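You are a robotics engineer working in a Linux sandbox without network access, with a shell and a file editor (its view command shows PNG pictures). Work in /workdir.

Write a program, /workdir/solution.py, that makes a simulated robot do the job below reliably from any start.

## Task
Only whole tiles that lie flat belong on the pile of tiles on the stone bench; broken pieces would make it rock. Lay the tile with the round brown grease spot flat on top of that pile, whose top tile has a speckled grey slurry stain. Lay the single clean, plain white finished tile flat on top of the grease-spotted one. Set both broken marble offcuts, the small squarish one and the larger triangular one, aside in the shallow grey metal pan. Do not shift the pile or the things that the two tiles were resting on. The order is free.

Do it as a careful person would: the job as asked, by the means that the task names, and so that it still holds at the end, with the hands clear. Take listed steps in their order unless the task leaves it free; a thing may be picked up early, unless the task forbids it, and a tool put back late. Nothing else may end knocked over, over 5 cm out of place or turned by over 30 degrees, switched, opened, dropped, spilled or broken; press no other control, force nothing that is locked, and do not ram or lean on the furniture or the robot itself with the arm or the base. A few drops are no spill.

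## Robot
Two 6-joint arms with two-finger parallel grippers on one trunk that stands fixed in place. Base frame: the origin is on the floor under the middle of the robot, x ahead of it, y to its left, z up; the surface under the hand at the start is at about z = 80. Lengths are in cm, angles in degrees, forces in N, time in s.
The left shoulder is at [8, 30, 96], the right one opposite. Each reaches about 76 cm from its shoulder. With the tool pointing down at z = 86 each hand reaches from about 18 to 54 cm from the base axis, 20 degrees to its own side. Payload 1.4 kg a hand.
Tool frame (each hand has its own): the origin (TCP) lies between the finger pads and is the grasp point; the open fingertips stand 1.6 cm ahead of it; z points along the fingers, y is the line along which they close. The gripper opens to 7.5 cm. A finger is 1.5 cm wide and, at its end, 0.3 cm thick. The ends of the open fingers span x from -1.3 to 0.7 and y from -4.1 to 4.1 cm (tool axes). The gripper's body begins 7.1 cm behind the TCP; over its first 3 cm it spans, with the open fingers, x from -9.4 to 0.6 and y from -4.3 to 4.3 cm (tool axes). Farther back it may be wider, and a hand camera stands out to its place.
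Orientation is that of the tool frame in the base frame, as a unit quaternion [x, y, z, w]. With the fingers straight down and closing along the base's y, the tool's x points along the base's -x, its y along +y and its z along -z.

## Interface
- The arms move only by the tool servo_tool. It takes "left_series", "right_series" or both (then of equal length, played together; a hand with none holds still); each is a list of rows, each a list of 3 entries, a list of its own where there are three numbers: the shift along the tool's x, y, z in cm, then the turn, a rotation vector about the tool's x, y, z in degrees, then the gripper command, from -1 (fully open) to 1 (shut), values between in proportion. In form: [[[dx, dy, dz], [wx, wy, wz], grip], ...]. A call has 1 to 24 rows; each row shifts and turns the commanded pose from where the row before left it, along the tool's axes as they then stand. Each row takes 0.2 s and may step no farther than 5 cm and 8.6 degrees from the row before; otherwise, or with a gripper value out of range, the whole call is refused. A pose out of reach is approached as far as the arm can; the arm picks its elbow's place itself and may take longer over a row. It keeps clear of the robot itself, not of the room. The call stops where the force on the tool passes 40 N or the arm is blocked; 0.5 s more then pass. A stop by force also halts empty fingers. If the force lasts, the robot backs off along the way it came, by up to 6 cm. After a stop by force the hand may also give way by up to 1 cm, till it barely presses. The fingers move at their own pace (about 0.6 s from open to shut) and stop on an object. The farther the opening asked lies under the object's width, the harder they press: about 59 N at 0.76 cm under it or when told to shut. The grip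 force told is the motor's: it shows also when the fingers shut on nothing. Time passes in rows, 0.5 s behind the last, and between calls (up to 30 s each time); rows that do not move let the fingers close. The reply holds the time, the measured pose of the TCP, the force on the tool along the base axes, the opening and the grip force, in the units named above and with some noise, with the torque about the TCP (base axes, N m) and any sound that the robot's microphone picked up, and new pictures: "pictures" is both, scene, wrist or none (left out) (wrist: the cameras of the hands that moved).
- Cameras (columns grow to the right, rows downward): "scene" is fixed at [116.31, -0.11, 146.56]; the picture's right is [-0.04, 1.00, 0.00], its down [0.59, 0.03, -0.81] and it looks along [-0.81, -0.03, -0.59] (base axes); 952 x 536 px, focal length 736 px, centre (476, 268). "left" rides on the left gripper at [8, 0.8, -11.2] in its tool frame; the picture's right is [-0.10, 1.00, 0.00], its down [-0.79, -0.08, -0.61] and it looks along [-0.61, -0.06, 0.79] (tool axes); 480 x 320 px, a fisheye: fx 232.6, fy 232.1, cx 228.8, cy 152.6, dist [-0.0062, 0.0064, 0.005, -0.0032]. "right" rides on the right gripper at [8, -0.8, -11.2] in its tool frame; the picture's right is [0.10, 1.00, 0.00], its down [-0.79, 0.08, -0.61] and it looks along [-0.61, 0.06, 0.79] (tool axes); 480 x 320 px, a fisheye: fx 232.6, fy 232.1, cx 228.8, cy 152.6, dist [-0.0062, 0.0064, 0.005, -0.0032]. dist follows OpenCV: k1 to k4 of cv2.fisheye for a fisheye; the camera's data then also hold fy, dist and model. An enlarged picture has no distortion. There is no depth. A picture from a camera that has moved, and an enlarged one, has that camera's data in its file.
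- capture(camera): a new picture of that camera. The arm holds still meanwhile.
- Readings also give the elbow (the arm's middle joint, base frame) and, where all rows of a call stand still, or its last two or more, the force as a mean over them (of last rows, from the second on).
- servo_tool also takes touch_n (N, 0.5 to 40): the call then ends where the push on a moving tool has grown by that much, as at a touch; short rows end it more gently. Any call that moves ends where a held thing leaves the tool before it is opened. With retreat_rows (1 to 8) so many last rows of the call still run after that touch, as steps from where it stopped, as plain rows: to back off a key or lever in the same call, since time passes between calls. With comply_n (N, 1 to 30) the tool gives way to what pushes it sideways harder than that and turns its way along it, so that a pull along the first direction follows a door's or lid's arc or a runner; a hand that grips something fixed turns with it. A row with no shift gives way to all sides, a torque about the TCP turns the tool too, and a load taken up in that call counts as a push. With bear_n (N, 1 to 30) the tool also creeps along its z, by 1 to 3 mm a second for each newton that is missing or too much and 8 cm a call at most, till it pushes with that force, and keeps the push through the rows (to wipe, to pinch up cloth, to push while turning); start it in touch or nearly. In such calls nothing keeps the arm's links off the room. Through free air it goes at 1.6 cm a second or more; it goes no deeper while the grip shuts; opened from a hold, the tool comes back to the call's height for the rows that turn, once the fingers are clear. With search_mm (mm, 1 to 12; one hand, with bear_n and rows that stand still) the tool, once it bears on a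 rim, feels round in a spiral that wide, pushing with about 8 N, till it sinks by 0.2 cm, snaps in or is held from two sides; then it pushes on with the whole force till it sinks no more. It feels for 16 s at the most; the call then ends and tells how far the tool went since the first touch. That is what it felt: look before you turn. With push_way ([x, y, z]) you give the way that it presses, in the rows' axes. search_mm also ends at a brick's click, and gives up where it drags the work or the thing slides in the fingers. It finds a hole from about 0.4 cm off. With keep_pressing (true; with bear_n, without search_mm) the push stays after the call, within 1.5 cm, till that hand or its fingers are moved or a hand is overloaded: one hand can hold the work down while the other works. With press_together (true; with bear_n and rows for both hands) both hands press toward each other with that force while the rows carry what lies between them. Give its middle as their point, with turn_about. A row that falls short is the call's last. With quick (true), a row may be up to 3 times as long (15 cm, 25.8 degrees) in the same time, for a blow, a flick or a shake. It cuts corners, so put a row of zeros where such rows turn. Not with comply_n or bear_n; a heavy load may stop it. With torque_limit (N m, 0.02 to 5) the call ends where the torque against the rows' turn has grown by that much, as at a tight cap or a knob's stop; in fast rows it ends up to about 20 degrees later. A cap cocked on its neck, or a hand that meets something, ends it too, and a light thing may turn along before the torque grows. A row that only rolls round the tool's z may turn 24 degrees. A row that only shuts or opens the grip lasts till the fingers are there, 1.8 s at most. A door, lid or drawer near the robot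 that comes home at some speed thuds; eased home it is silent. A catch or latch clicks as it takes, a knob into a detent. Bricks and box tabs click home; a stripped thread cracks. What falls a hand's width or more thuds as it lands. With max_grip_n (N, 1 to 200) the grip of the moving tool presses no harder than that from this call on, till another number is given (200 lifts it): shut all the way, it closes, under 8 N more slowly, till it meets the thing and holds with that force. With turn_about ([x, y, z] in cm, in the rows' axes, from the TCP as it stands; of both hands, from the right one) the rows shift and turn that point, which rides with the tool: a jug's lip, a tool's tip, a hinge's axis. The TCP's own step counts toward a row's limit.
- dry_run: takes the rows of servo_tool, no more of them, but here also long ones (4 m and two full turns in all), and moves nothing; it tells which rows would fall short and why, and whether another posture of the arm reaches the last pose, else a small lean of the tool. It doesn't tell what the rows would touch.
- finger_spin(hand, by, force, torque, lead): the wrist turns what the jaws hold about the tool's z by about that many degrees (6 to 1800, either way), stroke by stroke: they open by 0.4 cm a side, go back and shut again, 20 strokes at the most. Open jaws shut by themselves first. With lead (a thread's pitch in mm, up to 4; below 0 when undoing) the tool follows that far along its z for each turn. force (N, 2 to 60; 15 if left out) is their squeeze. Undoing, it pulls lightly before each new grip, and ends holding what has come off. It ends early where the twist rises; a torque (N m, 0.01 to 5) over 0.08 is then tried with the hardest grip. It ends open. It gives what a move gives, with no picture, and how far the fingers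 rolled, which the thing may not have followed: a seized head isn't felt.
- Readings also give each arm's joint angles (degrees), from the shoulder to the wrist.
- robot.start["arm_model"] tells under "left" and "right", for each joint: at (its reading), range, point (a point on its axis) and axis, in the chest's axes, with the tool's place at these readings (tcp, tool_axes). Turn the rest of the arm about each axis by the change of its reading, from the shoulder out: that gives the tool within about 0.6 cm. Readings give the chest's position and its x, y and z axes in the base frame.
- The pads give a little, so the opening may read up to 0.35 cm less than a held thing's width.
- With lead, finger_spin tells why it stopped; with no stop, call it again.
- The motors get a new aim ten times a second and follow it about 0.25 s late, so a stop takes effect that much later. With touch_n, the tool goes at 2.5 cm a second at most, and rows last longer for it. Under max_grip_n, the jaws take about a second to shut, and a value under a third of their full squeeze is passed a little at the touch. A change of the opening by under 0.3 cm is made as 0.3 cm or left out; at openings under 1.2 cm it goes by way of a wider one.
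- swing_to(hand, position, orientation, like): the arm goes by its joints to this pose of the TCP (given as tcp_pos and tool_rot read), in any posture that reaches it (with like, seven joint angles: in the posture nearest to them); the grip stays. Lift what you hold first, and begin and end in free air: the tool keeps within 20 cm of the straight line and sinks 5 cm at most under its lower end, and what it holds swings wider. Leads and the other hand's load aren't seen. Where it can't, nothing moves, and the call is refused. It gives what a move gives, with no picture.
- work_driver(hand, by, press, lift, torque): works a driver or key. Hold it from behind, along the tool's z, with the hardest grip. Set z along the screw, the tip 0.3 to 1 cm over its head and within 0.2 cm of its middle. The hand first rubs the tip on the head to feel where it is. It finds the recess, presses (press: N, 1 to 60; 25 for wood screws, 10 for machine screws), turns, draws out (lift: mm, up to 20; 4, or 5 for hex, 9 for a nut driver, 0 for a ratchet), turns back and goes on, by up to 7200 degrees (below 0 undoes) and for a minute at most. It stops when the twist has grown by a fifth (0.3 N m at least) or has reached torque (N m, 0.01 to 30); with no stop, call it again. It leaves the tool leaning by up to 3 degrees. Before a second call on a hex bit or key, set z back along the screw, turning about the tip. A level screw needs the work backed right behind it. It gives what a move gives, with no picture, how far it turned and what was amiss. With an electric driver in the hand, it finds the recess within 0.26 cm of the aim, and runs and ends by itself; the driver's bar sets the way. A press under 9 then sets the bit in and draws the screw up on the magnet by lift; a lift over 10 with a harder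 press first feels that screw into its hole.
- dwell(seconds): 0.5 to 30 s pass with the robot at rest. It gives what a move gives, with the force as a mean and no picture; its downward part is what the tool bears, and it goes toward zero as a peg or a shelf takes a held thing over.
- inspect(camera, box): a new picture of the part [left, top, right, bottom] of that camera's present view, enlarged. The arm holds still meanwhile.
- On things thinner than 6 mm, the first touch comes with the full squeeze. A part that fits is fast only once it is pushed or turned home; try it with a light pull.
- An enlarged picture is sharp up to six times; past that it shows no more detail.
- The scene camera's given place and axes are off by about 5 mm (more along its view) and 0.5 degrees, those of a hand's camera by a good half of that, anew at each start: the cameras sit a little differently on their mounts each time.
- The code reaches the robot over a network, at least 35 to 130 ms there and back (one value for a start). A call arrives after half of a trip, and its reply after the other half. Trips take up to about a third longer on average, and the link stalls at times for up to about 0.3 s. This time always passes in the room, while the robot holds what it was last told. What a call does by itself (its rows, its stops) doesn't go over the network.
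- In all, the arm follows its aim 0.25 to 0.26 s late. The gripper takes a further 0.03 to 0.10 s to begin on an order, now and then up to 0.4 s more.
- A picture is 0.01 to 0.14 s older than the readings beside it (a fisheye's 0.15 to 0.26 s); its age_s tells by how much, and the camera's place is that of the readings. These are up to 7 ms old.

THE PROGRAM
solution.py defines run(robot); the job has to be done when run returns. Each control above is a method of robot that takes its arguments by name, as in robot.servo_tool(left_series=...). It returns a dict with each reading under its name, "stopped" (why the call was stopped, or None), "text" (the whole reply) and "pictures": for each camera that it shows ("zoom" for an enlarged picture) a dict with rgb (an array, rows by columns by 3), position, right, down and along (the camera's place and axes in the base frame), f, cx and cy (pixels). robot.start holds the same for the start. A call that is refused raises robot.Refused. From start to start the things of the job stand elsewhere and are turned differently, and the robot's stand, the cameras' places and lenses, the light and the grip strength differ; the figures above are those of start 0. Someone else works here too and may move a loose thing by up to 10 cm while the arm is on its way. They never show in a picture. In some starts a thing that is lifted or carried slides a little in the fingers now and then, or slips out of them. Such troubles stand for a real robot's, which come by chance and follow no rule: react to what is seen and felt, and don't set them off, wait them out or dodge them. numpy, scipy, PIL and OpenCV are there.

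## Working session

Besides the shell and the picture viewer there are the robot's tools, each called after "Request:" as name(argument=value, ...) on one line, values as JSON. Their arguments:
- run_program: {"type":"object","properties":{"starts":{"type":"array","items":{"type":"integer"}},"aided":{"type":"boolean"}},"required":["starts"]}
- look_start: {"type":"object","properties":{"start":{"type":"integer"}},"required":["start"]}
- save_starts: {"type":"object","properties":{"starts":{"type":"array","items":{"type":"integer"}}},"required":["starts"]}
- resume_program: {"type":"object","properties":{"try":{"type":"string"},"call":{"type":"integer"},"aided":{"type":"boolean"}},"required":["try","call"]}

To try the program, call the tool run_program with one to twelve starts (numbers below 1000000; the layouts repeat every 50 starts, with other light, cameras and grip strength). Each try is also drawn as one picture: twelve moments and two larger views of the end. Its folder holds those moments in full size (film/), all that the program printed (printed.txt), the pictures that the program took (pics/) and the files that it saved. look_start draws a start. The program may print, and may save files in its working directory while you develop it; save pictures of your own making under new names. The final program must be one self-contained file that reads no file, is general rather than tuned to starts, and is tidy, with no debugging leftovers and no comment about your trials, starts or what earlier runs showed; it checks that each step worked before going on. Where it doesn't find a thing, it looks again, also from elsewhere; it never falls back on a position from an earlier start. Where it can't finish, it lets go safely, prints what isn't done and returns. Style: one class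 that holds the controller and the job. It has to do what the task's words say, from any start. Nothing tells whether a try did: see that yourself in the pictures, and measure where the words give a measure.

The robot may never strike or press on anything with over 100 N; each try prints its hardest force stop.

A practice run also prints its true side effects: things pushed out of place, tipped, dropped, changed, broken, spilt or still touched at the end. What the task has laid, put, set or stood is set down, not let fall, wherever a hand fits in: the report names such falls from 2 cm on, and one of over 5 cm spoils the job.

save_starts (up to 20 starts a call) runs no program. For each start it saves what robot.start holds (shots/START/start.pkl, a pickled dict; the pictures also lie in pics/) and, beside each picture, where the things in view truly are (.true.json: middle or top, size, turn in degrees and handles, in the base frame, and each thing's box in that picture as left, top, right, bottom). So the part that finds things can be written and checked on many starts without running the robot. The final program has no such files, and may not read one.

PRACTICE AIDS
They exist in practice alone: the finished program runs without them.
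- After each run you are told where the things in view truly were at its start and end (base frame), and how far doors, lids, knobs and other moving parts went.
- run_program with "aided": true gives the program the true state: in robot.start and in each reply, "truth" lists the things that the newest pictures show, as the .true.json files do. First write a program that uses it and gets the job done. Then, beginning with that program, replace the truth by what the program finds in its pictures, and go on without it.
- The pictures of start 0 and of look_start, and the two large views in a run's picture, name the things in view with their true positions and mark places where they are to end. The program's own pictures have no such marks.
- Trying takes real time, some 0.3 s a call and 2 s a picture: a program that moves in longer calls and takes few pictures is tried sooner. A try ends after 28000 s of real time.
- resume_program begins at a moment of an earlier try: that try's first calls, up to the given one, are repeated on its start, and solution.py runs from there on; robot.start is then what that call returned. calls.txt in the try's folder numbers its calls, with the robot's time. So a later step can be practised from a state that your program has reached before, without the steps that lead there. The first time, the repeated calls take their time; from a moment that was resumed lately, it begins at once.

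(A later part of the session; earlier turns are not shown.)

```bash
cd /workdir && wc -l src/*.py && cat build.sh && cat src/00_head.py src/10_kin.py
```

```text
  221 src/00_head.py
  136 src/10_kin.py
  284 src/20_est.py
  236 src/30_find.py
   72 src/40_space.py
  167 src/50_move.py
  210 src/60_tiles.py
  139 src/70_offcuts.py
   67 src/80_job.py
 1532 total
#!/bin/bash
cat /workdir/src/*.py > /workdir/main.py
"""Lay two whole tiles on the pile and set two offcuts aside in the pan.

The tiles are wider than the jaws, so each is pinched by its faces where it overhangs
its support, laid on the pile with the pinched end overhanging, and pushed flush.
The offcuts are picked up from above.

One Kalman filter holds the places of all things and the errors of the arms and cameras;
every picture updates it by matching the things' edges.  Lengths are in cm, angles in
degrees, and a pose is a 4 x 4 matrix in the base frame.
"""
from itertools import chain, product
from types import SimpleNamespace as Record

import cv2
import numpy as np
from scipy.ndimage import gaussian_filter1d, map_coordinates, maximum_filter1d
from scipy.spatial.transform import Rotation

HANDS = ("left", "right")
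JOINTS = [0, 1, 3, 4, 5, 6]
UP = np.array([0.0, 0.0, 1.0])
BENCH = 80.0
SLAB = 1.0
OPEN = 7.5


def rectangle(length, width):
    return np.array([[1, 1], [-1, 1], [-1, -1], [1, -1]]) * [length / 2, width / 2]


# Outlines run anticlockwise about a thing's origin, which is the middle of its top face.
TILE = rectangle(15.0, 12.0)
PAN = rectangle(16.7, 12.7)
PAN_HEIGHT, PAN_FLOOR, PAN_WALL = 2.2, 0.2, 0.4
RACK = rectangle(15.0, 16.4)
WHEEL = 5.0 * np.array([[np.cos(a), np.sin(a)] for a in np.arange(24) * np.pi / 12])
OFFCUTS = {
    "triangular offcut": np.array([[-4.68, -1.63], [5.22, -1.63], [-0.54, 3.26]]),
    "small offcut": np.array([[-1.71, -1.23], [1.96, -1.23], [1.47, 1.62], [-1.99, 0.78]]),
}
TILES = ("grease-spotted tile", "finished tile")
TILE_MASS, OFFCUT_MASS = 0.49, 0.05
TIPS = np.arange(0, 15.1, 2.5)
TRUNK = (rectangle(22.0, 90.0), 0.0, 93.0)

# The part of the bench that is searched for loose things, and the places (with yaw and pitch)
# from which the left hand looks over it; the right hand's are their mirror images.
WITHIN_REACH = (20, 64, -54, 46)
OUTLOOKS = [((44, 20, 28), -10, 62), ((37, 9, 23), -25, 79), ((34, 30, 21), 0, 85)]

# The share of a thing's visible edges that must be found for it to count as seen.
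FOUND = 0.55

# A finger is a wedge-shaped plate.  By tool z: its far edge in x, and its thickness.
FINGER_Z = [-6.7, -4.9, -4.4, -3.6, -1.0, 1.6]
FINGER_X = [-9.4, -9.4, -7.0, -5.5, -3.0, -0.55]
FINGER_THICK = [2.3, 2.3, 2.0, 1.6, 0.7, 0.3]
FINGER_EDGE = 0.6
FINGER_TIP = 1.6

# Degrees that each joint's motor yields per N m.
SOFTNESS = np.array([0.72, 0.72, 0.72, 5.7, 5.7, 5.7])

# Standard deviations that the filter starts with.
ARM_DOUBT = [1.5] * 6 + [0.1, 0.15, 0.4, 0.5, 0.8] + [0.6] * 3 + [0.7] * 3 + [0.15] * 3
ARM_GIVE = [0.05, 0.05, 0.5, 0.7, 0.5]
DRIFT_DOUBT = [0.15] * 3 + [0.3] * 3
MOUNT_DOUBT = [0.25] * 3 + [0.3] * 3
SCENE_DOUBT = [0.7] * 3 + [0.5] * 3


# ------------------------------------------------------------------ geometry

def turn(vector):
    """Rotation matrices of rotation vectors."""
    vector = np.array(vector, float)
    matrix = Rotation.from_rotvec(vector.reshape(-1, 3), degrees=True).as_matrix()
    return matrix.reshape(vector.shape + (3,))


def pose(position=(0, 0, 0), rotation=np.eye(3)):
    position, rotation = np.asarray(position, float), np.asarray(rotation)
    result = np.zeros(np.broadcast_shapes(position.shape[:-1], rotation.shape[:-2]) + (4, 4))
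    result[..., :3, :3], result[..., :3, 3], result[..., 3, 3] = rotation, position, 1.0
    return result


def hand_pose(position, yaw, pitch, roll=0):
    """A tool that points to the yaw and dips by the pitch; unrolled, its jaws close sideways."""
    return pose(position, turn(yaw * UP) @ turn([0, 90 + pitch, 0]) @ turn(roll * UP))


def place(poses):
    return poses[..., :3, 3]


def axes(poses):
    return poses[..., :3, :3]


def heading(poses):
    return np.degrees(np.arctan2(poses[..., 1, 0], poses[..., 0, 0]))


def apply(poses, points):
    return points @ np.swapaxes(axes(poses), -1, -2) + place(poses)[..., None, :]


def shifted(poses, shift):
    return pose(place(poses) + shift, axes(poses))


def nudged(poses, step):
    """Poses shifted and turned about their own origins by six-vectors in base axes."""
    return pose(place(poses) + step[..., :3], turn(step[..., 3:]) @ axes(poses))


def levelled(where):
    """A tile's pose laid level, with its x axis pointing away from the robot."""
    return pose(place(where), turn(((heading(where) + 90) % 180 - 90) * UP))


def tipped(where, pivot, angle):
    """A tile's pose with the near end raised about a line on its underside, at x = pivot."""
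    hinge = pose([pivot, 0, -SLAB])
    return where @ hinge @ pose(rotation=turn([0, angle, 0])) @ np.linalg.inv(hinge)


def step_between(start, end):
    """The six-vector by which start must be nudged to become end."""
    rotation = axes(end) @ np.swapaxes(axes(start), -1, -2)
    vector = Rotation.from_matrix(rotation.reshape(-1, 3, 3)).as_rotvec(degrees=True)
    return np.concatenate([place(end) - place(start), vector.reshape(rotation.shape[:-1])], -1)


def lever(arm):
    """How a nudge of one pose moves another that rides on it at the given offset."""
    matrix = np.eye(6)
    matrix[:3, 3:] = np.radians(np.cross(np.eye(3), arm)).T
    return matrix


def norm(vectors):
    return np.linalg.norm(vectors, axis=-1)


def unit(vectors):
    return vectors / (norm(vectors)[..., None] + 1e-9)


def at_height(outline, z):
    return np.concatenate([outline, np.full(outline.shape[:-1] + (1,), float(z))], -1)


def outward(outline):
    """Outward normals of an outline's sides."""
    sides = unit(np.roll(outline, -1, 0) - outline)
    return np.stack([sides[:, 1], -sides[:, 0]], -1)


def outside(outline, points):
    """How far points lie outside a convex outline; below zero inside."""
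    normals = outward(outline)
    return (points[..., :2] @ normals.T - (normals * outline).sum(1)).max(-1)


def distance(solid, points):
    """Signed distance of points from an upright prism (outline, bottom, top)."""
    outline, bottom, top = solid
    beside = outside(outline, points)
    over = np.maximum(points[..., 2] - top, bottom - points[..., 2])
    return (np.hypot(np.maximum(beside, 0), np.maximum(over, 0))
            + np.minimum(np.maximum(beside, over), 0))


def pixels(picture, camera, points):
    """Where points show in a picture taken from the camera pose."""
    local = (points - place(camera)) @ axes(camera)
    if "dist" in picture:
        radius = norm(local[..., :2]) + 1e-9
        angle = np.arctan2(radius, local[..., 2])
        bend = 1 + sum(k * angle ** (2 * i + 2) for i, k in enumerate(picture["dist"]))
        scale = np.where(angle < 1.08, angle * bend, 9.0) / radius
    else:
        scale = 1 / np.maximum(local[..., 2], 1e-3)
    focal = [picture["f"], picture.get("fy", picture["f"])]
    return local[..., :2] * scale[..., None] * focal + [picture["cx"] - 0.5, picture["cy"] - 0.5]


def in_frame(image, spots, border=3):
    return ((spots > border) & (spots < np.array(image.shape[1::-1]) - 1 - border)).all(-1)


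def sample(image, spots):
    return map_coordinates(image, [spots[..., 1], spots[..., 0]], order=1, mode="nearest")


class Setback(Exception):
    """A step did not work out and has to be tried anew."""


class TileJob:
    """The controller of both arms and the job that they do."""

    def __init__(self, robot):
        self.robot = robot
        self.reply = robot.start
        self.random = np.random.default_rng(0)
        self.state, self.doubt = np.zeros(0), np.zeros((0, 0))
        self.scene_slot = self.new_slot(SCENE_DOUBT)
        self.scene = robot.start["pictures"]["scene"]
        self.arms = {hand: self.describe_arm(hand) for hand in HANDS}
        self.things = {}
        self.stacked = []
        self.caution = 1.0

    @property
    def top(self):
        """The name of the pile's uppermost tile that lies flush."""
        return ("pile", *self.stacked)[-1]

    # -------------------------------------------------------------- kinematics

    def describe_arm(self, hand):
        start = self.robot.start
        model = start["arm_model"][hand]
        chest = pose(start["chest position"], np.transpose(start["chest axes"]))
        arm = Record(
            at=np.array(model["at"])[JOINTS],
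            limits=np.array(model["range"])[JOINTS],
            points=apply(chest, np.array(model["point"])[JOINTS]),
            axes=unit(np.array(model["axis"])[JOINTS] @ axes(chest).T),
            tool=chest @ pose(model["tcp"], Rotation.from_matrix(
                np.transpose(model["tool_axes"])).as_matrix()),
            slot=self.new_slot(ARM_DOUBT + DRIFT_DOUBT),
            mount_slot=self.new_slot(MOUNT_DOUBT),
            opening=OPEN, load=None, borne=0.0, seen_at=self.reading(hand))
        self.state[arm.slot[6:11]] = ARM_GIVE
        reach = np.linalg.lstsq(np.c_[arm.axes[4], -arm.axes[5]],
                                arm.points[5] - arm.points[4], rcond=None)[0]
        wrist = arm.points[4] + reach[0] * arm.axes[4]
        arm.wrist = (wrist - place(arm.tool)) @ axes(arm.tool)
        arm.links = norm(np.diff([*arm.points[1:4], wrist], axis=0))
        pointing = arm.tool[:3, 2]
        arm.signs = np.sign([arm.axes[0, 2], 1, 1, 1,
                             arm.axes[4] @ np.cross(pointing, arm.axes[1]),
                             arm.axes[5] @ pointing])
        arm.zero = arm.at - arm.signs * self.link_angles(arm, arm.tool)
        arm.mount = np.linalg.inv(self.reading(hand)) @ self.stated_camera(start["pictures"][hand])
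        return arm

    @staticmethod
    def link_angles(arm, tools):
        """Closed-form angles between the links; not a number where out of reach."""
        wrist = place(tools) + axes(tools) @ arm.wrist - arm.points[0]
        swing = np.arctan2(wrist[..., 1], wrist[..., 0])
        ahead = np.stack([np.cos(swing), np.sin(swing), 0 * swing], -1)
        side = np.cross(UP, ahead)
        along_side = np.einsum("...i,...ij->...j", side, axes(tools))
        pitch = np.arctan2((tools[..., :3, 2] * ahead).sum(-1), tools[..., 2, 2])
        pitch = (pitch + np.pi / 2) % (2 * np.pi) - np.pi / 2
        upper, fore, last = arm.links
        shoulder = arm.points[1] - arm.points[0]
        out = norm(wrist[..., :2]) - norm(shoulder[:2]) - last * np.sin(pitch)
        high = wrist[..., 2] - shoulder[2] - last * np.cos(pitch)
        cosine = (out ** 2 + high ** 2 - upper ** 2 - fore ** 2) / (2 * upper * fore)
        elbow = np.arccos(np.where(np.abs(cosine) < 1, cosine, np.nan))
        lift = np.arctan2(out, high) - np.arctan2(fore * np.sin(elbow), upper + fore * np.cos(elbow))
        return np.degrees(np.stack([
            swing, lift, elbow, pitch - lift - elbow,
            np.arcsin(np.clip(along_side[..., 2], -1, 1)),
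            np.arctan2(along_side[..., 0], along_side[..., 1])], -1))

    def joints_for(self, hand, tools):
        arm = self.arms[hand]
        return arm.zero + arm.signs * self.link_angles(arm, tools)

    def forward(self, hand, joints):
        """Tool poses, and the joints' points and axes, at these joint angles."""
        arm = self.arms[hand]
        moved, points, directions = pose(np.zeros(joints.shape[:-1] + (3,))), [], []
        for i, (point, axis) in enumerate(zip(arm.points, arm.axes)):
            points.append(axes(moved) @ point + place(moved))
            directions.append(axes(moved) @ axis)
            rotation = turn(axis * (joints[..., i:i + 1] - arm.at[i]))
            moved = moved @ pose(point - rotation @ point, rotation)
        return moved @ arm.tool, np.stack(points, -2), np.stack(directions, -2)

    def leeway(self, hand, tools, tiles=None):
        """Degrees that the joints have to spare when the hand is truly at these poses, also
        while they bear tiles at the given poses."""
        low, high = self.arms[hand].limits.T + [[0, 0, 28, 0, 12, 0], [0, 0, 0, 0, -12, 0]]
        readings = self.to_reading(hand, tools)
        aims = [self.joints_for(hand, readings)]
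        if tiles is not None:
            aims.append(aims[0] - SOFTNESS * self.strains(hand, readings, (TILE_MASS, place(tiles)))[2])
        return np.nan_to_num(np.minimum(aims - low, high - aims).min((0, -1)), nan=-90)

    # -------------------------------------------------------------- readings and their errors

    def reading(self, hand):
        rotation = Rotation.from_quat(self.reply[hand + "_tool_rot"]).as_matrix()
        return pose(self.reply[hand + "_tcp_pos"], rotation)

    def width(self, hand):
        return self.reply[hand + "_width"]

    def strains(self, hand, tools, burden=None):
        """How a degree at each joint nudges the tool, and the joints' torques in N m from the
        arm's own weight and from its load or a supposed burden (mass, centre)."""
        arm = self.arms[hand]
        joints = self.joints_for(hand, tools)
        _, points, directions = self.forward(hand, np.where(np.isnan(joints), arm.at, joints))
        swings = np.radians(np.cross(directions, place(tools)[..., None, :] - points))

        def torques(link, mass, centre):
            moments = np.cross(centre[..., None, :] - points, -0.0981 * mass * UP)
            return (moments * directions).sum(-1) * (np.arange(6) <= link)

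        own = (torques(1, 1.5, points[..., 1:3, :].mean(-2)) + torques(2, 1.0, points[..., 2:4, :].mean(-2))
               + torques(3, 0.9, place(tools @ pose(arm.wrist)))
               + torques(5, 0.7, place(tools @ pose([-4.4, 0, -8.5]))))
        if burden is None and arm.load:
            burden = arm.borne * arm.load.mass, place(tools @ arm.load.pose)
        load = torques(5, *burden) if burden else 0 * own
        return np.concatenate([swings, directions], -1), own, load

    def error_basis(self, hand, tools):
        """How each of an arm's error terms nudges the tool: joint offsets, give under weight,
        the place of the arm's foot, the place of the TCP and a slow drift."""
        swings, own, load = self.strains(hand, tools)
        eye = np.broadcast_to(np.eye(3), axes(tools).shape)
        shifts, turns = np.concatenate([eye, 0 * eye], -1), np.concatenate([0 * eye, eye], -1)
        span = place(tools)[..., None, :] - self.arms[hand].points[0]
        foot = np.concatenate([np.radians(np.cross(eye, span)), eye], -1)
        tip = np.concatenate([np.swapaxes(axes(tools), -1, -2), 0 * eye], -1)
        give = (swings * (own + load)[..., None])[..., 1:, :]
        return np.swapaxes(np.concatenate([swings, give, shifts, foot, tip, shifts, turns], -2), -1, -2)

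    def to_command(self, hand, tools):
        """Where to aim so that the soft joints bring a loaded hand to these readings."""
        swings, _, load = self.strains(hand, tools)
        return nudged(tools, -(swings * (load * SOFTNESS)[..., None]).sum(-2))

    def to_true(self, hand, tools):
        return nudged(tools, self.error_basis(hand, tools) @ self.state[self.arms[hand].slot])

    def to_reading(self, hand, tools, rounds=1):
        guess = tools
        for _ in range(rounds):
            guess = nudged(tools, -self.error_basis(hand, guess) @ self.state[self.arms[hand].slot])
        return guess

    def tool(self, hand):
        """Where the hand truly is."""
        return self.to_true(hand, self.reading(hand))
```

```bash
cd /workdir && cat src/20_est.py
```

```text
    # -------------------------------------------------------------- the filter

    def new_slot(self, deviations):
        slot = len(self.state) + np.arange(len(deviations))
        self.state = np.pad(self.state, (0, len(slot)))
        self.doubt = np.pad(self.doubt, (0, len(slot)))
        self.doubt[slot, slot] = np.square(deviations)
        return slot

    def set_doubt(self, thing, deviations):
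        """Forget how well a thing's pose was known."""
        self.doubt[thing.slot], self.doubt[:, thing.slot] = 0, 0
        self.doubt[thing.slot, thing.slot] = np.square(deviations)

    def loosen(self, thing, deviations):
        """Allow that a thing has moved a little; a held one turns about the TCP."""
        gain = (lever(place(thing.pose)) if thing.holder else np.eye(6)) * deviations
        self.doubt[np.ix_(thing.slot, thing.slot)] += gain @ gain.T

    def add_thing(self, name, kind, outline, height, where, deviations, mass=0.0):
        slot = self.things[name].slot if name in self.things else self.new_slot(deviations)
        thing = Record(name=name, kind=kind, outline=outline, height=height, pose=where,
                       slot=slot, mass=mass, holder=None, votes=0)
        self.things[name] = thing
        self.set_doubt(thing, deviations)
        return thing

    def where(self, thing):
        return thing.pose if thing.holder is None else self.tool(thing.holder) @ thing.pose

    def age_drift(self, hand):
        """The farther an arm has moved, the less is known of its drift."""
        arm, now = self.arms[hand], self.reading(hand)
        step = step_between(arm.seen_at, now)
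        keep = np.exp(-(norm(step[:3]) + 0.3 * norm(step[3:]) + 0.5) / 25)
        drift = arm.slot[-6:]
        self.state[drift] *= keep
        self.doubt[drift] *= keep
        self.doubt[:, drift] *= keep
        self.doubt[drift, drift] += (1 - keep ** 2) * np.square(DRIFT_DOUBT)
        arm.seen_at = now

    def hand_gain(self, hand, point):
        """How the filter's state nudges a pose that rides on the hand at this point."""
        gain = np.zeros((6, len(self.state)))
        reading = self.reading(hand)
        gain[:, self.arms[hand].slot] = lever(point - place(reading)) @ self.error_basis(hand, reading)
        return gain

    def thing_gain(self, thing):
        if thing.holder is None:
            gain, frame = np.zeros((6, len(self.state))), np.eye(3)
        else:
            gain = self.hand_gain(thing.holder, place(self.where(thing)))
            frame = axes(self.tool(thing.holder))
        gain[:, thing.slot] = np.kron(np.eye(2), frame)
        return gain

    @staticmethod
    def stated_camera(picture):
        frame = np.transpose([picture["right"], picture["down"], picture["along"]])
        return pose(picture["position"], Rotation.from_matrix(frame).as_matrix())

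    def camera(self, source):
        """Where a camera truly is."""
        if source == "scene":
            return nudged(self.stated_camera(self.scene), self.state[self.scene_slot])
        arm = self.arms[source]
        return self.tool(source) @ nudged(arm.mount, self.state[arm.mount_slot])

    def camera_gain(self, source):
        if source == "scene":
            gain = np.zeros((6, len(self.state)))
            gain[:, self.scene_slot] = np.eye(6)
        else:
            gain = self.hand_gain(source, place(self.camera(source)))
            gain[:, self.arms[source].mount_slot] = np.kron(np.eye(2), axes(self.tool(source)))
        return gain

    def correct(self, change):
        """Add a change to the state; the things' shares go straight into their poses."""
        self.state = self.state + change
        for thing in self.things.values():
            thing.pose = nudged(thing.pose, self.state[thing.slot])
            self.state[thing.slot] = 0

    # -------------------------------------------------------------- matching edges

    def view(self, source, picture):
        """A picture as channels in which the edges of each kind of thing have about unit contrast."""
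        rgb = cv2.GaussianBlur(picture["rgb"].astype(np.float32), (0, 0), 0.6)
        grey = rgb.mean(2)
        tint = np.median(rgb[..., 2]) / np.median(rgb[..., 0])
        wood = (tint * rgb[..., 0] - rgb[..., 2]) / (grey + 25)
        channels = {"marble": grey / 35, "offcut": np.log(grey + 10) / 0.35, "pan": np.log(grey + 10) / 0.12,
                    "rack": np.minimum(wood, 0.35) / 0.1, "wheel": -grey / 14}
        return self.refresh(Record(source=source, picture=picture, rgb=rgb, grey=grey, channels=channels))

    def refresh(self, view):
        """Note in a view where its camera and the arms now are."""
        view.camera = self.camera(view.source)
        view.arms = {hand: self.arm_balls(hand, self.tool(hand), self.width(hand)) for hand in HANDS}
        return view

    def edges(self, thing, eye):
        """The edges of a thing that show from the eye, as start, end and a direction that
        points to the edge's outer side, in the thing's own axes."""
        top, foot = at_height(thing.outline, 0), at_height(thing.outline, -thing.height)
        normals = at_height(outward(thing.outline), 0)
        facing = ((eye - top) * normals).sum(1) > 0
        found = []
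        for i, normal in enumerate(normals):
            j = (i + 1) % len(top)
            if thing.kind != "wheel" and eye[2] > 0.5 and not (thing.kind == "rack" and facing[i]):
                found.append((top[i], top[j], normal))
            if facing[i] and thing.height <= SLAB:
                found.append((foot[i], foot[j], -UP))
                if eye[2] <= 0.5:
                    found.append((top[i], top[j], UP))
            if facing[i] != facing[j] and thing.kind in ("rack", "wheel"):
                found.append((top[j], foot[j] + 1.2 * UP, normals[j if facing[i] else i]))
        return found

    def edge_points(self, view, thing):
        """Points along a thing's edges that nothing hides, each with its edge's directions."""
        where = self.where(thing)
        rows = []
        for start, end, out in self.edges(thing, place(np.linalg.inv(where) @ view.camera)):
            count = int(np.clip(norm(end - start) * 2, 8, 20))
            rows += [(start + share * (end - start), unit(end - start), out)
                     for share in np.linspace(0.08, 0.92, count)]
        rows = np.array(rows).reshape(-1, 3, 3)
        return rows[self.visible(view, apply(where, rows[:, 0]), thing)]

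    def visible(self, view, points, own=None):
        """Which points lie in the picture with no arm and no other thing in front of them."""
        eye = place(view.camera)
        rays, reach = unit(eye - points), norm(eye - points)
        path = points[:, None] + np.geomspace(0.5, 24, 22)[:, None] * rays[:, None]
        within = np.geomspace(0.5, 24, 22) < reach[:, None]
        result = ~in_frame(view.grey, pixels(view.picture, view.camera, points))
        for thing in self.things.values():
            if thing is not own and thing.kind != "pan":
                result |= ((distance(self.prism(thing), path) < 0.02) & within).any(1)
        for hand, (centres, radii) in view.arms.items():
            offsets = centres - eye
            radii = np.where(norm(offsets) < radii + 5, 0, radii + (0.55 if hand == view.source else 1.2))
            depth = -rays @ offsets.T
            miss = np.square(offsets).sum(1) - np.square(depth)
            result |= ((miss < radii ** 2) & (depth > 0) & (depth < reach[:, None])).any(1)
        return ~result

    def edge_profiles(self, view, camera, poses, seen, offsets):
        """For each edge point: the contrast at pixel offsets across the edge, and how
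        nudges of the camera and of the things move the point across it."""
        profiles, slopes, scales = [], [], []
        for k, (where, (thing, rows)) in enumerate(zip(poses, seen)):
            points = apply(where, rows[:, 0])
            spots = pixels(view.picture, camera, points)
            motion = np.stack([pixels(view.picture, camera, points + 0.01 * axis) - spots
                               for axis in np.eye(3)], 1) / 0.01
            along, out = (np.einsum("ni,nij->nj", rows[:, i] @ axes(where).T, motion) for i in (1, 2))
            across = unit(along[:, ::-1] * [1, -1])
            across *= np.sign((across * out).sum(1))[:, None]
            push = np.einsum("nij,nj->ni", motion, across)
            slope = np.zeros((len(points), 6 + 6 * len(seen)))
            slope[:, :6] = -np.c_[push, np.radians(np.cross(points - place(camera), push))]
            slope[:, 6 + 6 * k:12 + 6 * k] = np.c_[push, np.radians(np.cross(points - place(where), push))]
            line = spots[:, None] + offsets[:, None] * across[:, None]
            image = view.channels[thing.kind]
            inner = sample(image, line - across[:, None])
            profile = inner - sample(image, line + across[:, None])
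            if thing.kind in ("marble", "offcut"):
                white = np.clip(inner - 2.6, 0, 1)
                profile = np.where(rows[:, 2, 2:] == 0, profile * white, np.abs(profile))
            profiles.append(profile * in_frame(image, line, 1))
            slopes.append(slope)
            scales.append(norm(push))
        return np.concatenate(profiles), np.concatenate(slopes), np.concatenate(scales)

    def best_guess(self, profiles, offsets, slopes):
        """Anneal over the filter's uncertainty for the nudges that put most points on edges."""
        _, strength, directions = np.linalg.svd(slopes, full_matrices=False)
        directions = directions[strength > 0.3 * np.sqrt(len(slopes))]
        if not len(directions):
            return np.zeros(slopes.shape[1])
        slopes = slopes @ directions.T
        pitch, merit = offsets[1] - offsets[0], np.tanh(np.maximum(profiles - 0.1, 0))
        crowd = self.random.normal(0, 1.2, (3000, len(directions)))
        crowd[0] = 0
        rows = np.arange(len(slopes))
        for blur in np.geomspace(max(offsets[-1] / 10, 1.0), 0.7, 7):
            soft = gaussian_filter1d(maximum_filter1d(merit, int(blur / pitch) | 1, axis=1),
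                                     blur / pitch, axis=1, mode="constant")
            soft[:, [0, -1]] = 0
            index = np.clip((crowd @ slopes.T - offsets[0]) / pitch + 0.5, 0, len(offsets) - 1).astype(int)
            score = soft[rows, index].sum(1) / 4 - np.square(crowd).sum(1) / 2
            best = crowd[np.argsort(-score)[:60]]
            spread = np.linalg.inv(np.eye(len(directions)) + slopes.T @ slopes / (len(rows) * blur ** 2))
            jumps = self.random.multivariate_normal(np.zeros(len(spread)), spread * 0.4, 1500)
            pairs = best[self.random.integers(60, size=(3, 1500))]
            crowd = np.r_[best, pairs[0] + 0.5 * (pairs[1] - pairs[2]) * (np.arange(1500) % 2)[:, None] + jumps]
        return best[0] @ directions

    def match(self, view, things):
        """Fit the things' edges to a picture.  Gives the fit and, by name, the share of each
        thing's visible edges that was found."""
        camera = view.camera
        seen = [(thing, self.edge_points(view, thing)) for thing in things]
        seen = [(thing, rows) for thing, rows in seen if len(rows) >= 8]
        if not seen:
            return None, {}
        poses = [self.where(thing) for thing, _ in seen]
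        gain = np.concatenate([self.camera_gain(view.source)] + [self.thing_gain(t) for t, _ in seen])
        root = np.linalg.cholesky(gain @ self.doubt @ gain.T + 1e-6 * np.eye(len(gain)))

        def profiles_at(guess, offsets):
            steps = (root @ guess).reshape(-1, 6)
            profiles, slopes, scales = self.edge_profiles(
                view, nudged(camera, steps[0]), nudged(np.array(poses), steps[1:]), seen, offsets)
            return profiles, slopes @ root, scales

        guess = np.zeros(len(gain))
        reach = np.clip(3.5 * norm(profiles_at(guess, np.zeros(1))[1]).max(), 5, 90)
        offsets = np.arange(-reach, reach, 0.5)
        profiles, slopes, _ = profiles_at(guess, offsets)
        guess = self.best_guess(profiles, offsets, slopes)
        slack = np.concatenate([np.full(len(rows), 0.12 if thing.kind in ("rack", "wheel") else 0.03)
                                for thing, rows in seen])
        for window in (5.0, 3.5, 2.5, 2.0, 2.0):
            offsets = np.arange(-window, window + 0.01, 0.125)
            profiles, slopes, scales = profiles_at(guess, offsets)
            peaks = (profiles[:, 1:-1] >= profiles[:, :-2]) & (profiles[:, 1:-1] > profiles[:, 2:])
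            merit = peaks * np.tanh(profiles[:, 1:-1]) * np.exp(-np.square(offsets[1:-1] / window))
            index = merit.argmax(1)
            miss = offsets[index + 1]
            found = (merit.max(1) > 0) & (profiles[np.arange(len(miss)), index + 1] > 0.3)
            noise = np.hypot(0.35, slack * scales)
            change = np.zeros(len(guess))
            for _ in range(4):
                rest = miss - slopes @ change
                weight = found / (1 + np.square(rest / (noise * window / 1.5))) / (8 * noise ** 2)
                information = np.eye(len(guess)) + (slopes.T * weight) @ slopes
                change = np.linalg.solve(information, (slopes.T * weight) @ miss - guess)
            guess = guess + change
        found &= np.abs(miss - slopes @ change) < np.maximum(2 * noise, 1.0)
        shares = {}
        for (thing, rows), hits in zip(seen, np.split(found, np.cumsum([len(r) for _, r in seen]))):
            level = rows[:, 2, 2] == 0
            shares[thing.name] = max(hits.mean(), hits[level].mean() if level.sum() >= 12 else 0)
        return Record(gain=gain, root=root, guess=guess, information=information), shares

    def observe(self, view, things, need=FOUND):
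        """Update the filter with those of the things that the picture shows where they are
        expected.  Gives, by name, the share of edges found; hidden things are left out."""
        if view.source != "scene":
            self.age_drift(view.source)
        self.refresh(view)
        result, things = {}, list(things)
        while things:
            fit, shares = self.match(view, things)
            result.update(shares)
            if not shares:
                break
            worst = min(shares, key=shares.get)
            if shares[worst] >= need:
                link = self.doubt @ np.linalg.solve(fit.root, fit.gain).T
                self.doubt -= link @ (np.eye(len(fit.guess)) - np.linalg.inv(fit.information)) @ link.T
                self.correct(link @ fit.guess)
                self.refresh(view)
                break
            things = [thing for thing in things if thing.name != worst]
        return result

    def take_in(self, view):
        """Observe all that a picture shows: the tiles together, then each other thing by itself."""
        unseen = ("pan", "pile", *self.stacked)[:-1] + ("pan",)
        things = [thing for thing in self.things.values() if thing.name not in unseen]
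        tiles = [thing for thing in things if thing.name in ("pile", *TILES) and thing.holder is None]
        shares = self.observe(view, tiles)
        for thing in things:
            if thing.name not in ("pile", *TILES) or thing.holder:
                shares.update(self.observe(view, [thing]))
        return shares
```

```bash
cd /workdir && cat src/30_find.py src/40_space.py
```

```text
    # -------------------------------------------------------------- finding things

    def from_above(self, view, kind, z, region, cell, own=None):
        """A channel redrawn as a map of the plane at height z, with rows along y: the map,
        the cells' places, and which cells the camera sees."""
        grid = np.stack(np.meshgrid(np.arange(*region[:2], cell), np.arange(*region[2:], cell)), -1)
        spots = pixels(view.picture, view.camera, at_height(grid, z)).astype(np.float32)
        flat = cv2.remap(view.channels[kind], spots[..., 0], spots[..., 1], cv2.INTER_LINEAR,
                         borderMode=cv2.BORDER_REPLICATE)
        coarse = at_height(grid[::3, ::3], z)
        shown = self.visible(view, coarse.reshape(-1, 3), own).reshape(coarse.shape[:2])
        return flat, grid, shown.repeat(3, 0).repeat(3, 1)[:len(grid), :grid.shape[1]]

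    def search(self, view, kind, outline, z, region, cell, yaws, own=None, count=1, unseen=0.15):
        """The best places for an outline at height z, as (score, pose).  A place scores by
        its weakest sides, so that a blotch or a corner of something else does not pass."""
        flat, grid, shown = self.from_above(view, kind, z, region, cell, own)
        flat = cv2.GaussianBlur(flat, (0, 0), 0.7)
        pad = int(norm(outline).max() / cell) + 3
        rows, columns = flat.shape

        def moved(image, step):
            matrix = np.float32([[1, 0, -step[0]], [0, 1, -step[1]]])
            return cv2.warpAffine(image, matrix, (columns, rows), borderMode=cv2.BORDER_REPLICATE)

        def along(padded, spots):
            corners = np.round(spots / cell).astype(int) + pad
            return sum(padded[j:j + rows, i:i + columns] for i, j in corners) / len(corners)

        cover = np.pad(shown.astype(np.float32), pad)
        best, best_yaw = np.zeros(flat.shape, np.float32), np.zeros(flat.shape)
        for yaw in yaws:
            corners = outline @ turn(yaw * UP)[:2, :2].T
            score = np.ones(flat.shape, np.float32)
            for start, end, normal in zip(corners, np.roll(corners, -1, 0), outward(corners)):
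                if kind == "pan":
                    inner, outer = moved(flat, -1.2 / cell * normal), moved(flat, 1.2 / cell * normal)
                    contrast = np.tanh((inner + outer) / 2 - np.abs(inner - outer) / 4 - flat)
                else:
                    inner, outer = moved(flat, -1.5 * normal), moved(flat, 1.5 * normal)
                    contrast = np.tanh(inner - outer) * np.clip(inner - 2.6, 0, 1)
                spots = start + np.linspace(0.12, 0.88, 14 if kind == "pan" else 8)[:, None] * (end - start)
                side = along(np.pad(contrast * shown, pad), spots) + unseen * (1 - along(cover, spots))
                score *= np.maximum(side, 0.01)
            best_yaw[score > best] = yaw
            best = np.maximum(best, score)
        places = []
        for _ in range(count):
            index = np.unravel_index(best.argmax(), best.shape)
            places.append((best[index] ** (1 / len(outline)), pose([*grid[index], z], turn(best_yaw[index] * UP))))
            best[norm(grid - grid[index]) < 0.6 * norm(outline).max()] = 0
        return places

    def add_faces(self, view):
        """Add tile faces that are not yet known, each at the height where it has a tile's size."""
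        places = [found for z in np.arange(BENCH + 4, BENCH + 19, 2.0) for found in self.search(
            view, "marble", TILE, z, (32, 84, -48, 56), 0.4, range(0, 180, 6), count=4)]
        eye, added = place(view.camera), []
        for score, where in sorted(places, key=lambda found: -found[0]):
            ray = unit(place(where) - eye)
            if score > 0.3 and len(self.things) < 3 and all(
                    norm(np.cross(ray, place(other.pose) - eye)) > 8 for other in self.things.values()):
                face = self.add_thing(f"face {len(self.state)}", "marble", TILE, SLAB, where,
                                      [1.1, 1.1, 1.1, 0.05, 0.05, 3], TILE_MASS)
                self.doubt[np.ix_(face.slot[:3], face.slot[:3])] += np.outer(2.5 * ray, 2.5 * ray)
                added.append(face)
        return added

    def confirm_faces(self, view, faces):
        """Count the pictures that bear a face out, and forget a face that most do not."""
        for name, share in self.observe(view, faces).items():
            self.things[name].votes += 1 if share >= FOUND else -1
            if self.things[name].votes < 0:
                del self.things[name]

    def stain(self, views, face):
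        """How much darker in blue a face's middle is than its border, by the sharpest views."""
        grid = np.array(list(product(np.linspace(-6.3, 6.3, 43), np.linspace(-4.8, 4.8, 33))))
        points, total, weights = apply(face.pose, at_height(grid, 0)), 0.0, 1e-9
        for view in views:
            shown = self.visible(view, points, face)
            middle, border = shown[norm(grid) < 3], shown[norm(grid) > 5]
            if middle.mean() > 0.8 and border.mean() > 0.3:
                spots = pixels(view.picture, view.camera, points)
                blue = sample(view.rgb[..., 2], spots)
                weight = np.linalg.eigvalsh(np.cov(spots.T))[0]
                total += weight * (1 - np.percentile(blue[norm(grid) < 3][middle], 10)
                                   / np.median(blue[norm(grid) > 5][border]))
                weights += weight
        return total / weights

    def rack_under(self, views, face):
        """How well a wooden rack under the face explains the views, and where it stands."""
        (x, y, top), cell = place(face.pose) - SLAB * UP, 0.4
        wood = other = 0
        for view, z in product(views, (top - 0.8, BENCH + 0.8)):
            flat, grid, shown = self.from_above(view, "rack", z, (x - 20, x + 20, y - 20, y + 20), cell)
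            wood, other = wood + (shown & (flat > 1)), other + (shown & (flat <= 1))
        evidence = np.clip((wood - 2.0 * other) / (wood + other + 1), -1, 1).astype(np.float32)
        found = []
        for yaw in heading(levelled(face.pose)) + np.array([0, -6, 6, -12, 12]):
            kernel = outside(RACK, (grid - [x, y])[22:-21, 22:-21] @ turn(yaw * UP)[:2, :2]) < 0
            score = cv2.filter2D(evidence, -1, (kernel / kernel.sum()).astype(np.float32))
            score[norm(grid - [x, y]) > 9] = -1
            index = np.unravel_index(score.argmax(), score.shape)
            found.append((score[index], pose([*grid[index], top], turn(yaw * UP))))
        return max(found, key=lambda fit: fit[0])

    def name_tiles(self, views):
        """Tell the three faces apart by their stains and by what they lie on, and add the supports."""
        faces = list(self.things.values())
        stains = {face.name: self.stain(views, face) for face in faces}
        racks = {face.name: self.rack_under(views, face) for face in faces}
        clean, *stained = sorted(faces, key=lambda face: stains[face.name])
        pile, spotted = sorted(stained, key=lambda face: stains[face.name] + max(racks[face.name][0], 0) / 2)
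        self.things = {}
        for face, name in ((spotted, TILES[0]), (clean, TILES[1])):
            (score, rack), top = racks[face.name], place(face.pose)[2] - SLAB
            if score > 0.1:
                self.add_thing(name + " support", "rack", RACK, top - BENCH, rack, [1.1, 1.1, 0.1, 0.05, 0.05, 4])
            else:
                self.add_thing(name + " support", "wheel", WHEEL, top - BENCH, shifted(face.pose, -SLAB * UP),
                               [0.9, 0.9, 0.05, 0.05, 0.05, 0.05])
            face.name, self.things[name] = name, face
        pile.name, pile.height, self.things["pile"] = "pile", place(pile.pose)[2] - BENCH, pile

    def find_pan(self, views):
        """Search the views for the pan.  True if it was found."""
        score, where = max((self.search(view, "pan", PAN, BENCH + PAN_HEIGHT / 2, WITHIN_REACH, 0.25,
                                        range(0, 180, 3))[0] for view in views), key=lambda found: found[0])
        if score > 0.55:
            self.add_thing("pan", "pan", PAN, PAN_HEIGHT, shifted(where, PAN_HEIGHT / 2 * UP), [0.4] * 6)
        return score > 0.55

    def confirm_pan(self, view):
        """Whether a close view, which may show only a part of the pan, bears its place out."""
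        pan = self.things["pan"]
        (x, y, _), yaw = place(pan.pose), heading(pan.pose)
        score, where = self.search(view, "pan", PAN, BENCH + PAN_HEIGHT / 2, (x - 13, x + 13, y - 13, y + 13), 0.2,
                                   yaw + np.arange(-6, 7, 1.5), unseen=0.5)[0]
        where = shifted(where, PAN_HEIGHT / 2 * UP)
        self.dbg=score,place(where)-place(pan.pose)
        if score > 0.62 and norm(place(where) - place(pan.pose)) < 2:
            pan.pose = where
            return True
        return False

    def find_offcut(self, name, views):
        """Search the views for an offcut, lying either way up.  True if it was found."""
        self.things.pop(name, None)
        shapes = [(OFFCUTS[name], 0.0), (OFFCUTS[name][::-1] * [-1, 1], 0.04)]
        fits = [(*self.search(view, "marble", outline, BENCH + SLAB, WITHIN_REACH, 0.2, range(0, 360, 6))[0],
                 outline, handicap) for view in views for outline, handicap in shapes[:1]]
        score, where, outline, _ = max(fits, key=lambda fit: fit[0] - fit[3])
        if score > 0.8:
            self.add_thing(name, "offcut", outline, SLAB, where, [0.7, 0.7, 0.1, 0.05, 0.05, 5], OFFCUT_MASS)
        return score > 0.8

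    def find_tile(self, name, views):
        """Search the views for a tile that has left its place.  True if it was found."""
        self.things.pop(name, None)
        others = [place(self.things[other].pose) for other in TILES if other in self.things]
        fits = []
        for base in (self.top, name + " support", None):
            outline, _, z = self.prism(self.things[base]) if base else (rectangle(200, 200), 0, BENCH)
            for view in views:
                fits += [(score, where) for score, where in self.search(
                    view, "marble", TILE, z + SLAB, (24, 84, -50, 56), 0.4, range(0, 180, 4), count=3)
                    if score > 0.6 and outside(outline, place(where)) < 0]
        if fits:
            self.add_thing(name, "marble", TILE, SLAB, max(fits, key=lambda fit: fit[0])[1],
                           [0.8, 0.8, 0.3, 1, 1, 4], TILE_MASS)
        return bool(fits)

    def sweep(self, higher=0):
        """Views of the bench from several places of each empty hand."""
        for hand, side in zip(HANDS, (1, -1)):
            for (x, y, z), yaw, pitch in OUTLOOKS if self.arms[hand].load is None else ():
                outlook = hand_pose([x, y * side, BENCH + z + higher], yaw * side, pitch - 2.5 * higher)
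                self.make_room_for(hand)
                if self.clearance(hand, outlook, OPEN) > 1:
                    self.travel(hand, outlook)
                    yield self.wrist_view(hand)

    def survey(self):
        """Find the pile, the two tiles and what they rest on."""
        views = [self.view("scene", self.scene)]
        self.add_faces(views[0])
        for hand in HANDS:
            self.reach(hand, shifted(self.tool(hand), [-2, 0, 11]), pace=3)
        for hand in HANDS:
            self.rest(hand)
        for face in list(self.things.values()):
            view = self.zoom_view("scene", apply(face.pose, at_height(1.25 * TILE, 0)))
            if view:
                views.append(view)
                self.confirm_faces(view, [face])
        for higher in (0, 6):
            for view in self.sweep(higher):
                views.append(view)
                self.confirm_faces(view, self.things.values())
                if len(self.things) < 3:
                    self.confirm_faces(view, self.add_faces(view))
            if len(self.things) == 3:
                break
        else:
            raise Setback("the pile and the two tiles were not all found")
        self.name_tiles(views)
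        views = views[:1] + views[-6:]
        self.find_pan(views)
        for name in OFFCUTS:
            self.find_offcut(name, views)
        self.watch([self.things[name + " support"] for name in TILES])

    def review(self):
        """Look everything over, and search for what is not where it was."""
        loose = {**dict.fromkeys(OFFCUTS, self.find_offcut), **dict.fromkeys(TILES, self.find_tile)}
        for name in loose.keys() & self.things.keys():
            self.loosen(self.things[name], [0.3, 0.3, 0, 0, 0, 2])
        for higher in (0, 6):
            views, votes = [], dict.fromkeys(loose, 0)
            for view in chain(self.sweep(higher), self.far_view()):
                views.append(view)
                for name, share in self.take_in(view).items():
                    votes[name] = votes.get(name, 0) + (1 if share >= FOUND else -0.6)
            found = [self.find_pan(views)]
            found += [votes[name] > 0 or name in self.stacked[:-1] or find(name, views) for name, find in loose.items()]
            if all(found):
                break

    def far_view(self):
        """The scene camera's view with the empty hands out of the way."""
        for hand in HANDS:
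            if self.arms[hand].load is None:
                self.rest(hand)
        yield self.view("scene", self.call("capture", camera="scene")["pictures"]["scene"])
    # -------------------------------------------------------------- free space

    def prism(self, thing):
        where = self.where(thing)
        top = place(where)[2]
        return apply(where, at_height(thing.outline, 0))[:, :2], top - thing.height, top

    @staticmethod
    def rim(slab):
        """Points along the lower edges of a tile or offcut, in its own axes."""
        sides = np.roll(slab.outline, 1, 0) - slab.outline
        return at_height(np.concatenate([slab.outline + share * sides for share in np.arange(6) / 6]), -SLAB)

    @staticmethod
    def finger_points(opening):
        points = []
        for z in [*np.arange(FINGER_TIP, -5, -0.65), FINGER_Z[0]]:
            spread = np.linspace(FINGER_EDGE, np.interp(z, FINGER_Z, FINGER_X), 3 + int(FINGER_TIP - z))
            depth = opening / 2 + np.array([0, np.interp(z, FINGER_Z, FINGER_THICK)])
            points += [[x, side * y, z] for x, y, side in product(spread, depth, (-1, 1))]
        return np.array(points)

    def arm_balls(self, hand, tools, opening):
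        """The arm as balls (centres, radii); the fingers come first, as bare points."""
        fingers = self.finger_points(opening)
        rail = list(product(np.linspace(-8.4, -0.4, 5), np.linspace(-3.2, 3.2, 5), [-8.0]))
        barrel = [[-4.4, 0, z] for z in (-11, -14, -17, -20)]
        stalk = [[x, 0, -11.4] for x in (0, 2, 4, 6)] + [place(self.arms[hand].mount)]
        local = np.concatenate([fingers, rail, barrel, [[-8.2, 0, -10]], stalk])
        radii = [0.0] * len(fingers) + [1.3] * len(rail) + [3.3] * 4 + [2.0] + [0.8] * 4 + [1.9]
        joints = self.joints_for(hand, tools)
        _, points, _ = self.forward(hand, np.where(np.isnan(joints), self.arms[hand].at, joints))
        shares = np.linspace(0, 0.8, 5)[:, None]
        links = [points[..., i:i + 1, :] * (1 - shares) + points[..., i + 1:i + 2, :] * shares for i in (1, 2)]
        centres = np.concatenate([apply(tools, local), links[0][..., 2:, :], links[1], points[..., 3:5, :]], -2)
        return centres, np.array(radii + [4.5] * 8 + [4.0] * 2)

    def solids(self, skip):
        """Prisms for the robot's trunk and for the things that stand on the bench."""
        found = [TRUNK]
        for thing in self.things.values():
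            if thing.holder is not None or thing.name in skip:
                continue
            outline, bottom, top = self.prism(thing)
            middle = outline.mean(0)
            if thing.kind == "pan":
                outer, inner = (middle + scale * (outline - middle) for scale in (1.03, 0.92))
                found += [(np.array([outer[i - 1], outer[i], inner[i], inner[i - 1]]), bottom, top)
                          for i in range(4)]
            else:
                found.append((outline, bottom, top))
            if thing.kind == "rack":
                found.append((middle + 1.08 * (outline - middle), bottom, bottom + 2))
        return found

    def clearance(self, hand, tools, opening, skip=(), load=None):
        """How far the arm and its load stay from everything but the things to skip, with the
        hand at these poses.  The fingers are allowed closer than the rest of the arm."""
        centres, radii = self.arm_balls(hand, tools, opening)
        bulky = radii > 0
        if load is not None:
            rim = self.rim(load)
            centres = np.concatenate([centres, apply(tools @ load.pose, rim)], -2)
            radii, bulky = np.pad(radii, (0, len(rim))), np.pad(bulky, (0, len(rim)))
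        gaps = centres[..., 2] - BENCH + 1.5 * ~bulky
        for solid in self.solids(skip):
            gaps = np.minimum(gaps, distance(solid, centres))
        other = HANDS[1 - HANDS.index(hand)]
        balls, sizes = self.arm_balls(other, self.tool(other), OPEN)
        apart = norm(centres[..., bulky, None, :] - balls[sizes > 1.5]) - sizes[sizes > 1.5] - 6
        gaps[..., bulky] = np.minimum(gaps[..., bulky], apart.min(-1))
        return (gaps - radii - 0.4 * bulky).min(-1)
```

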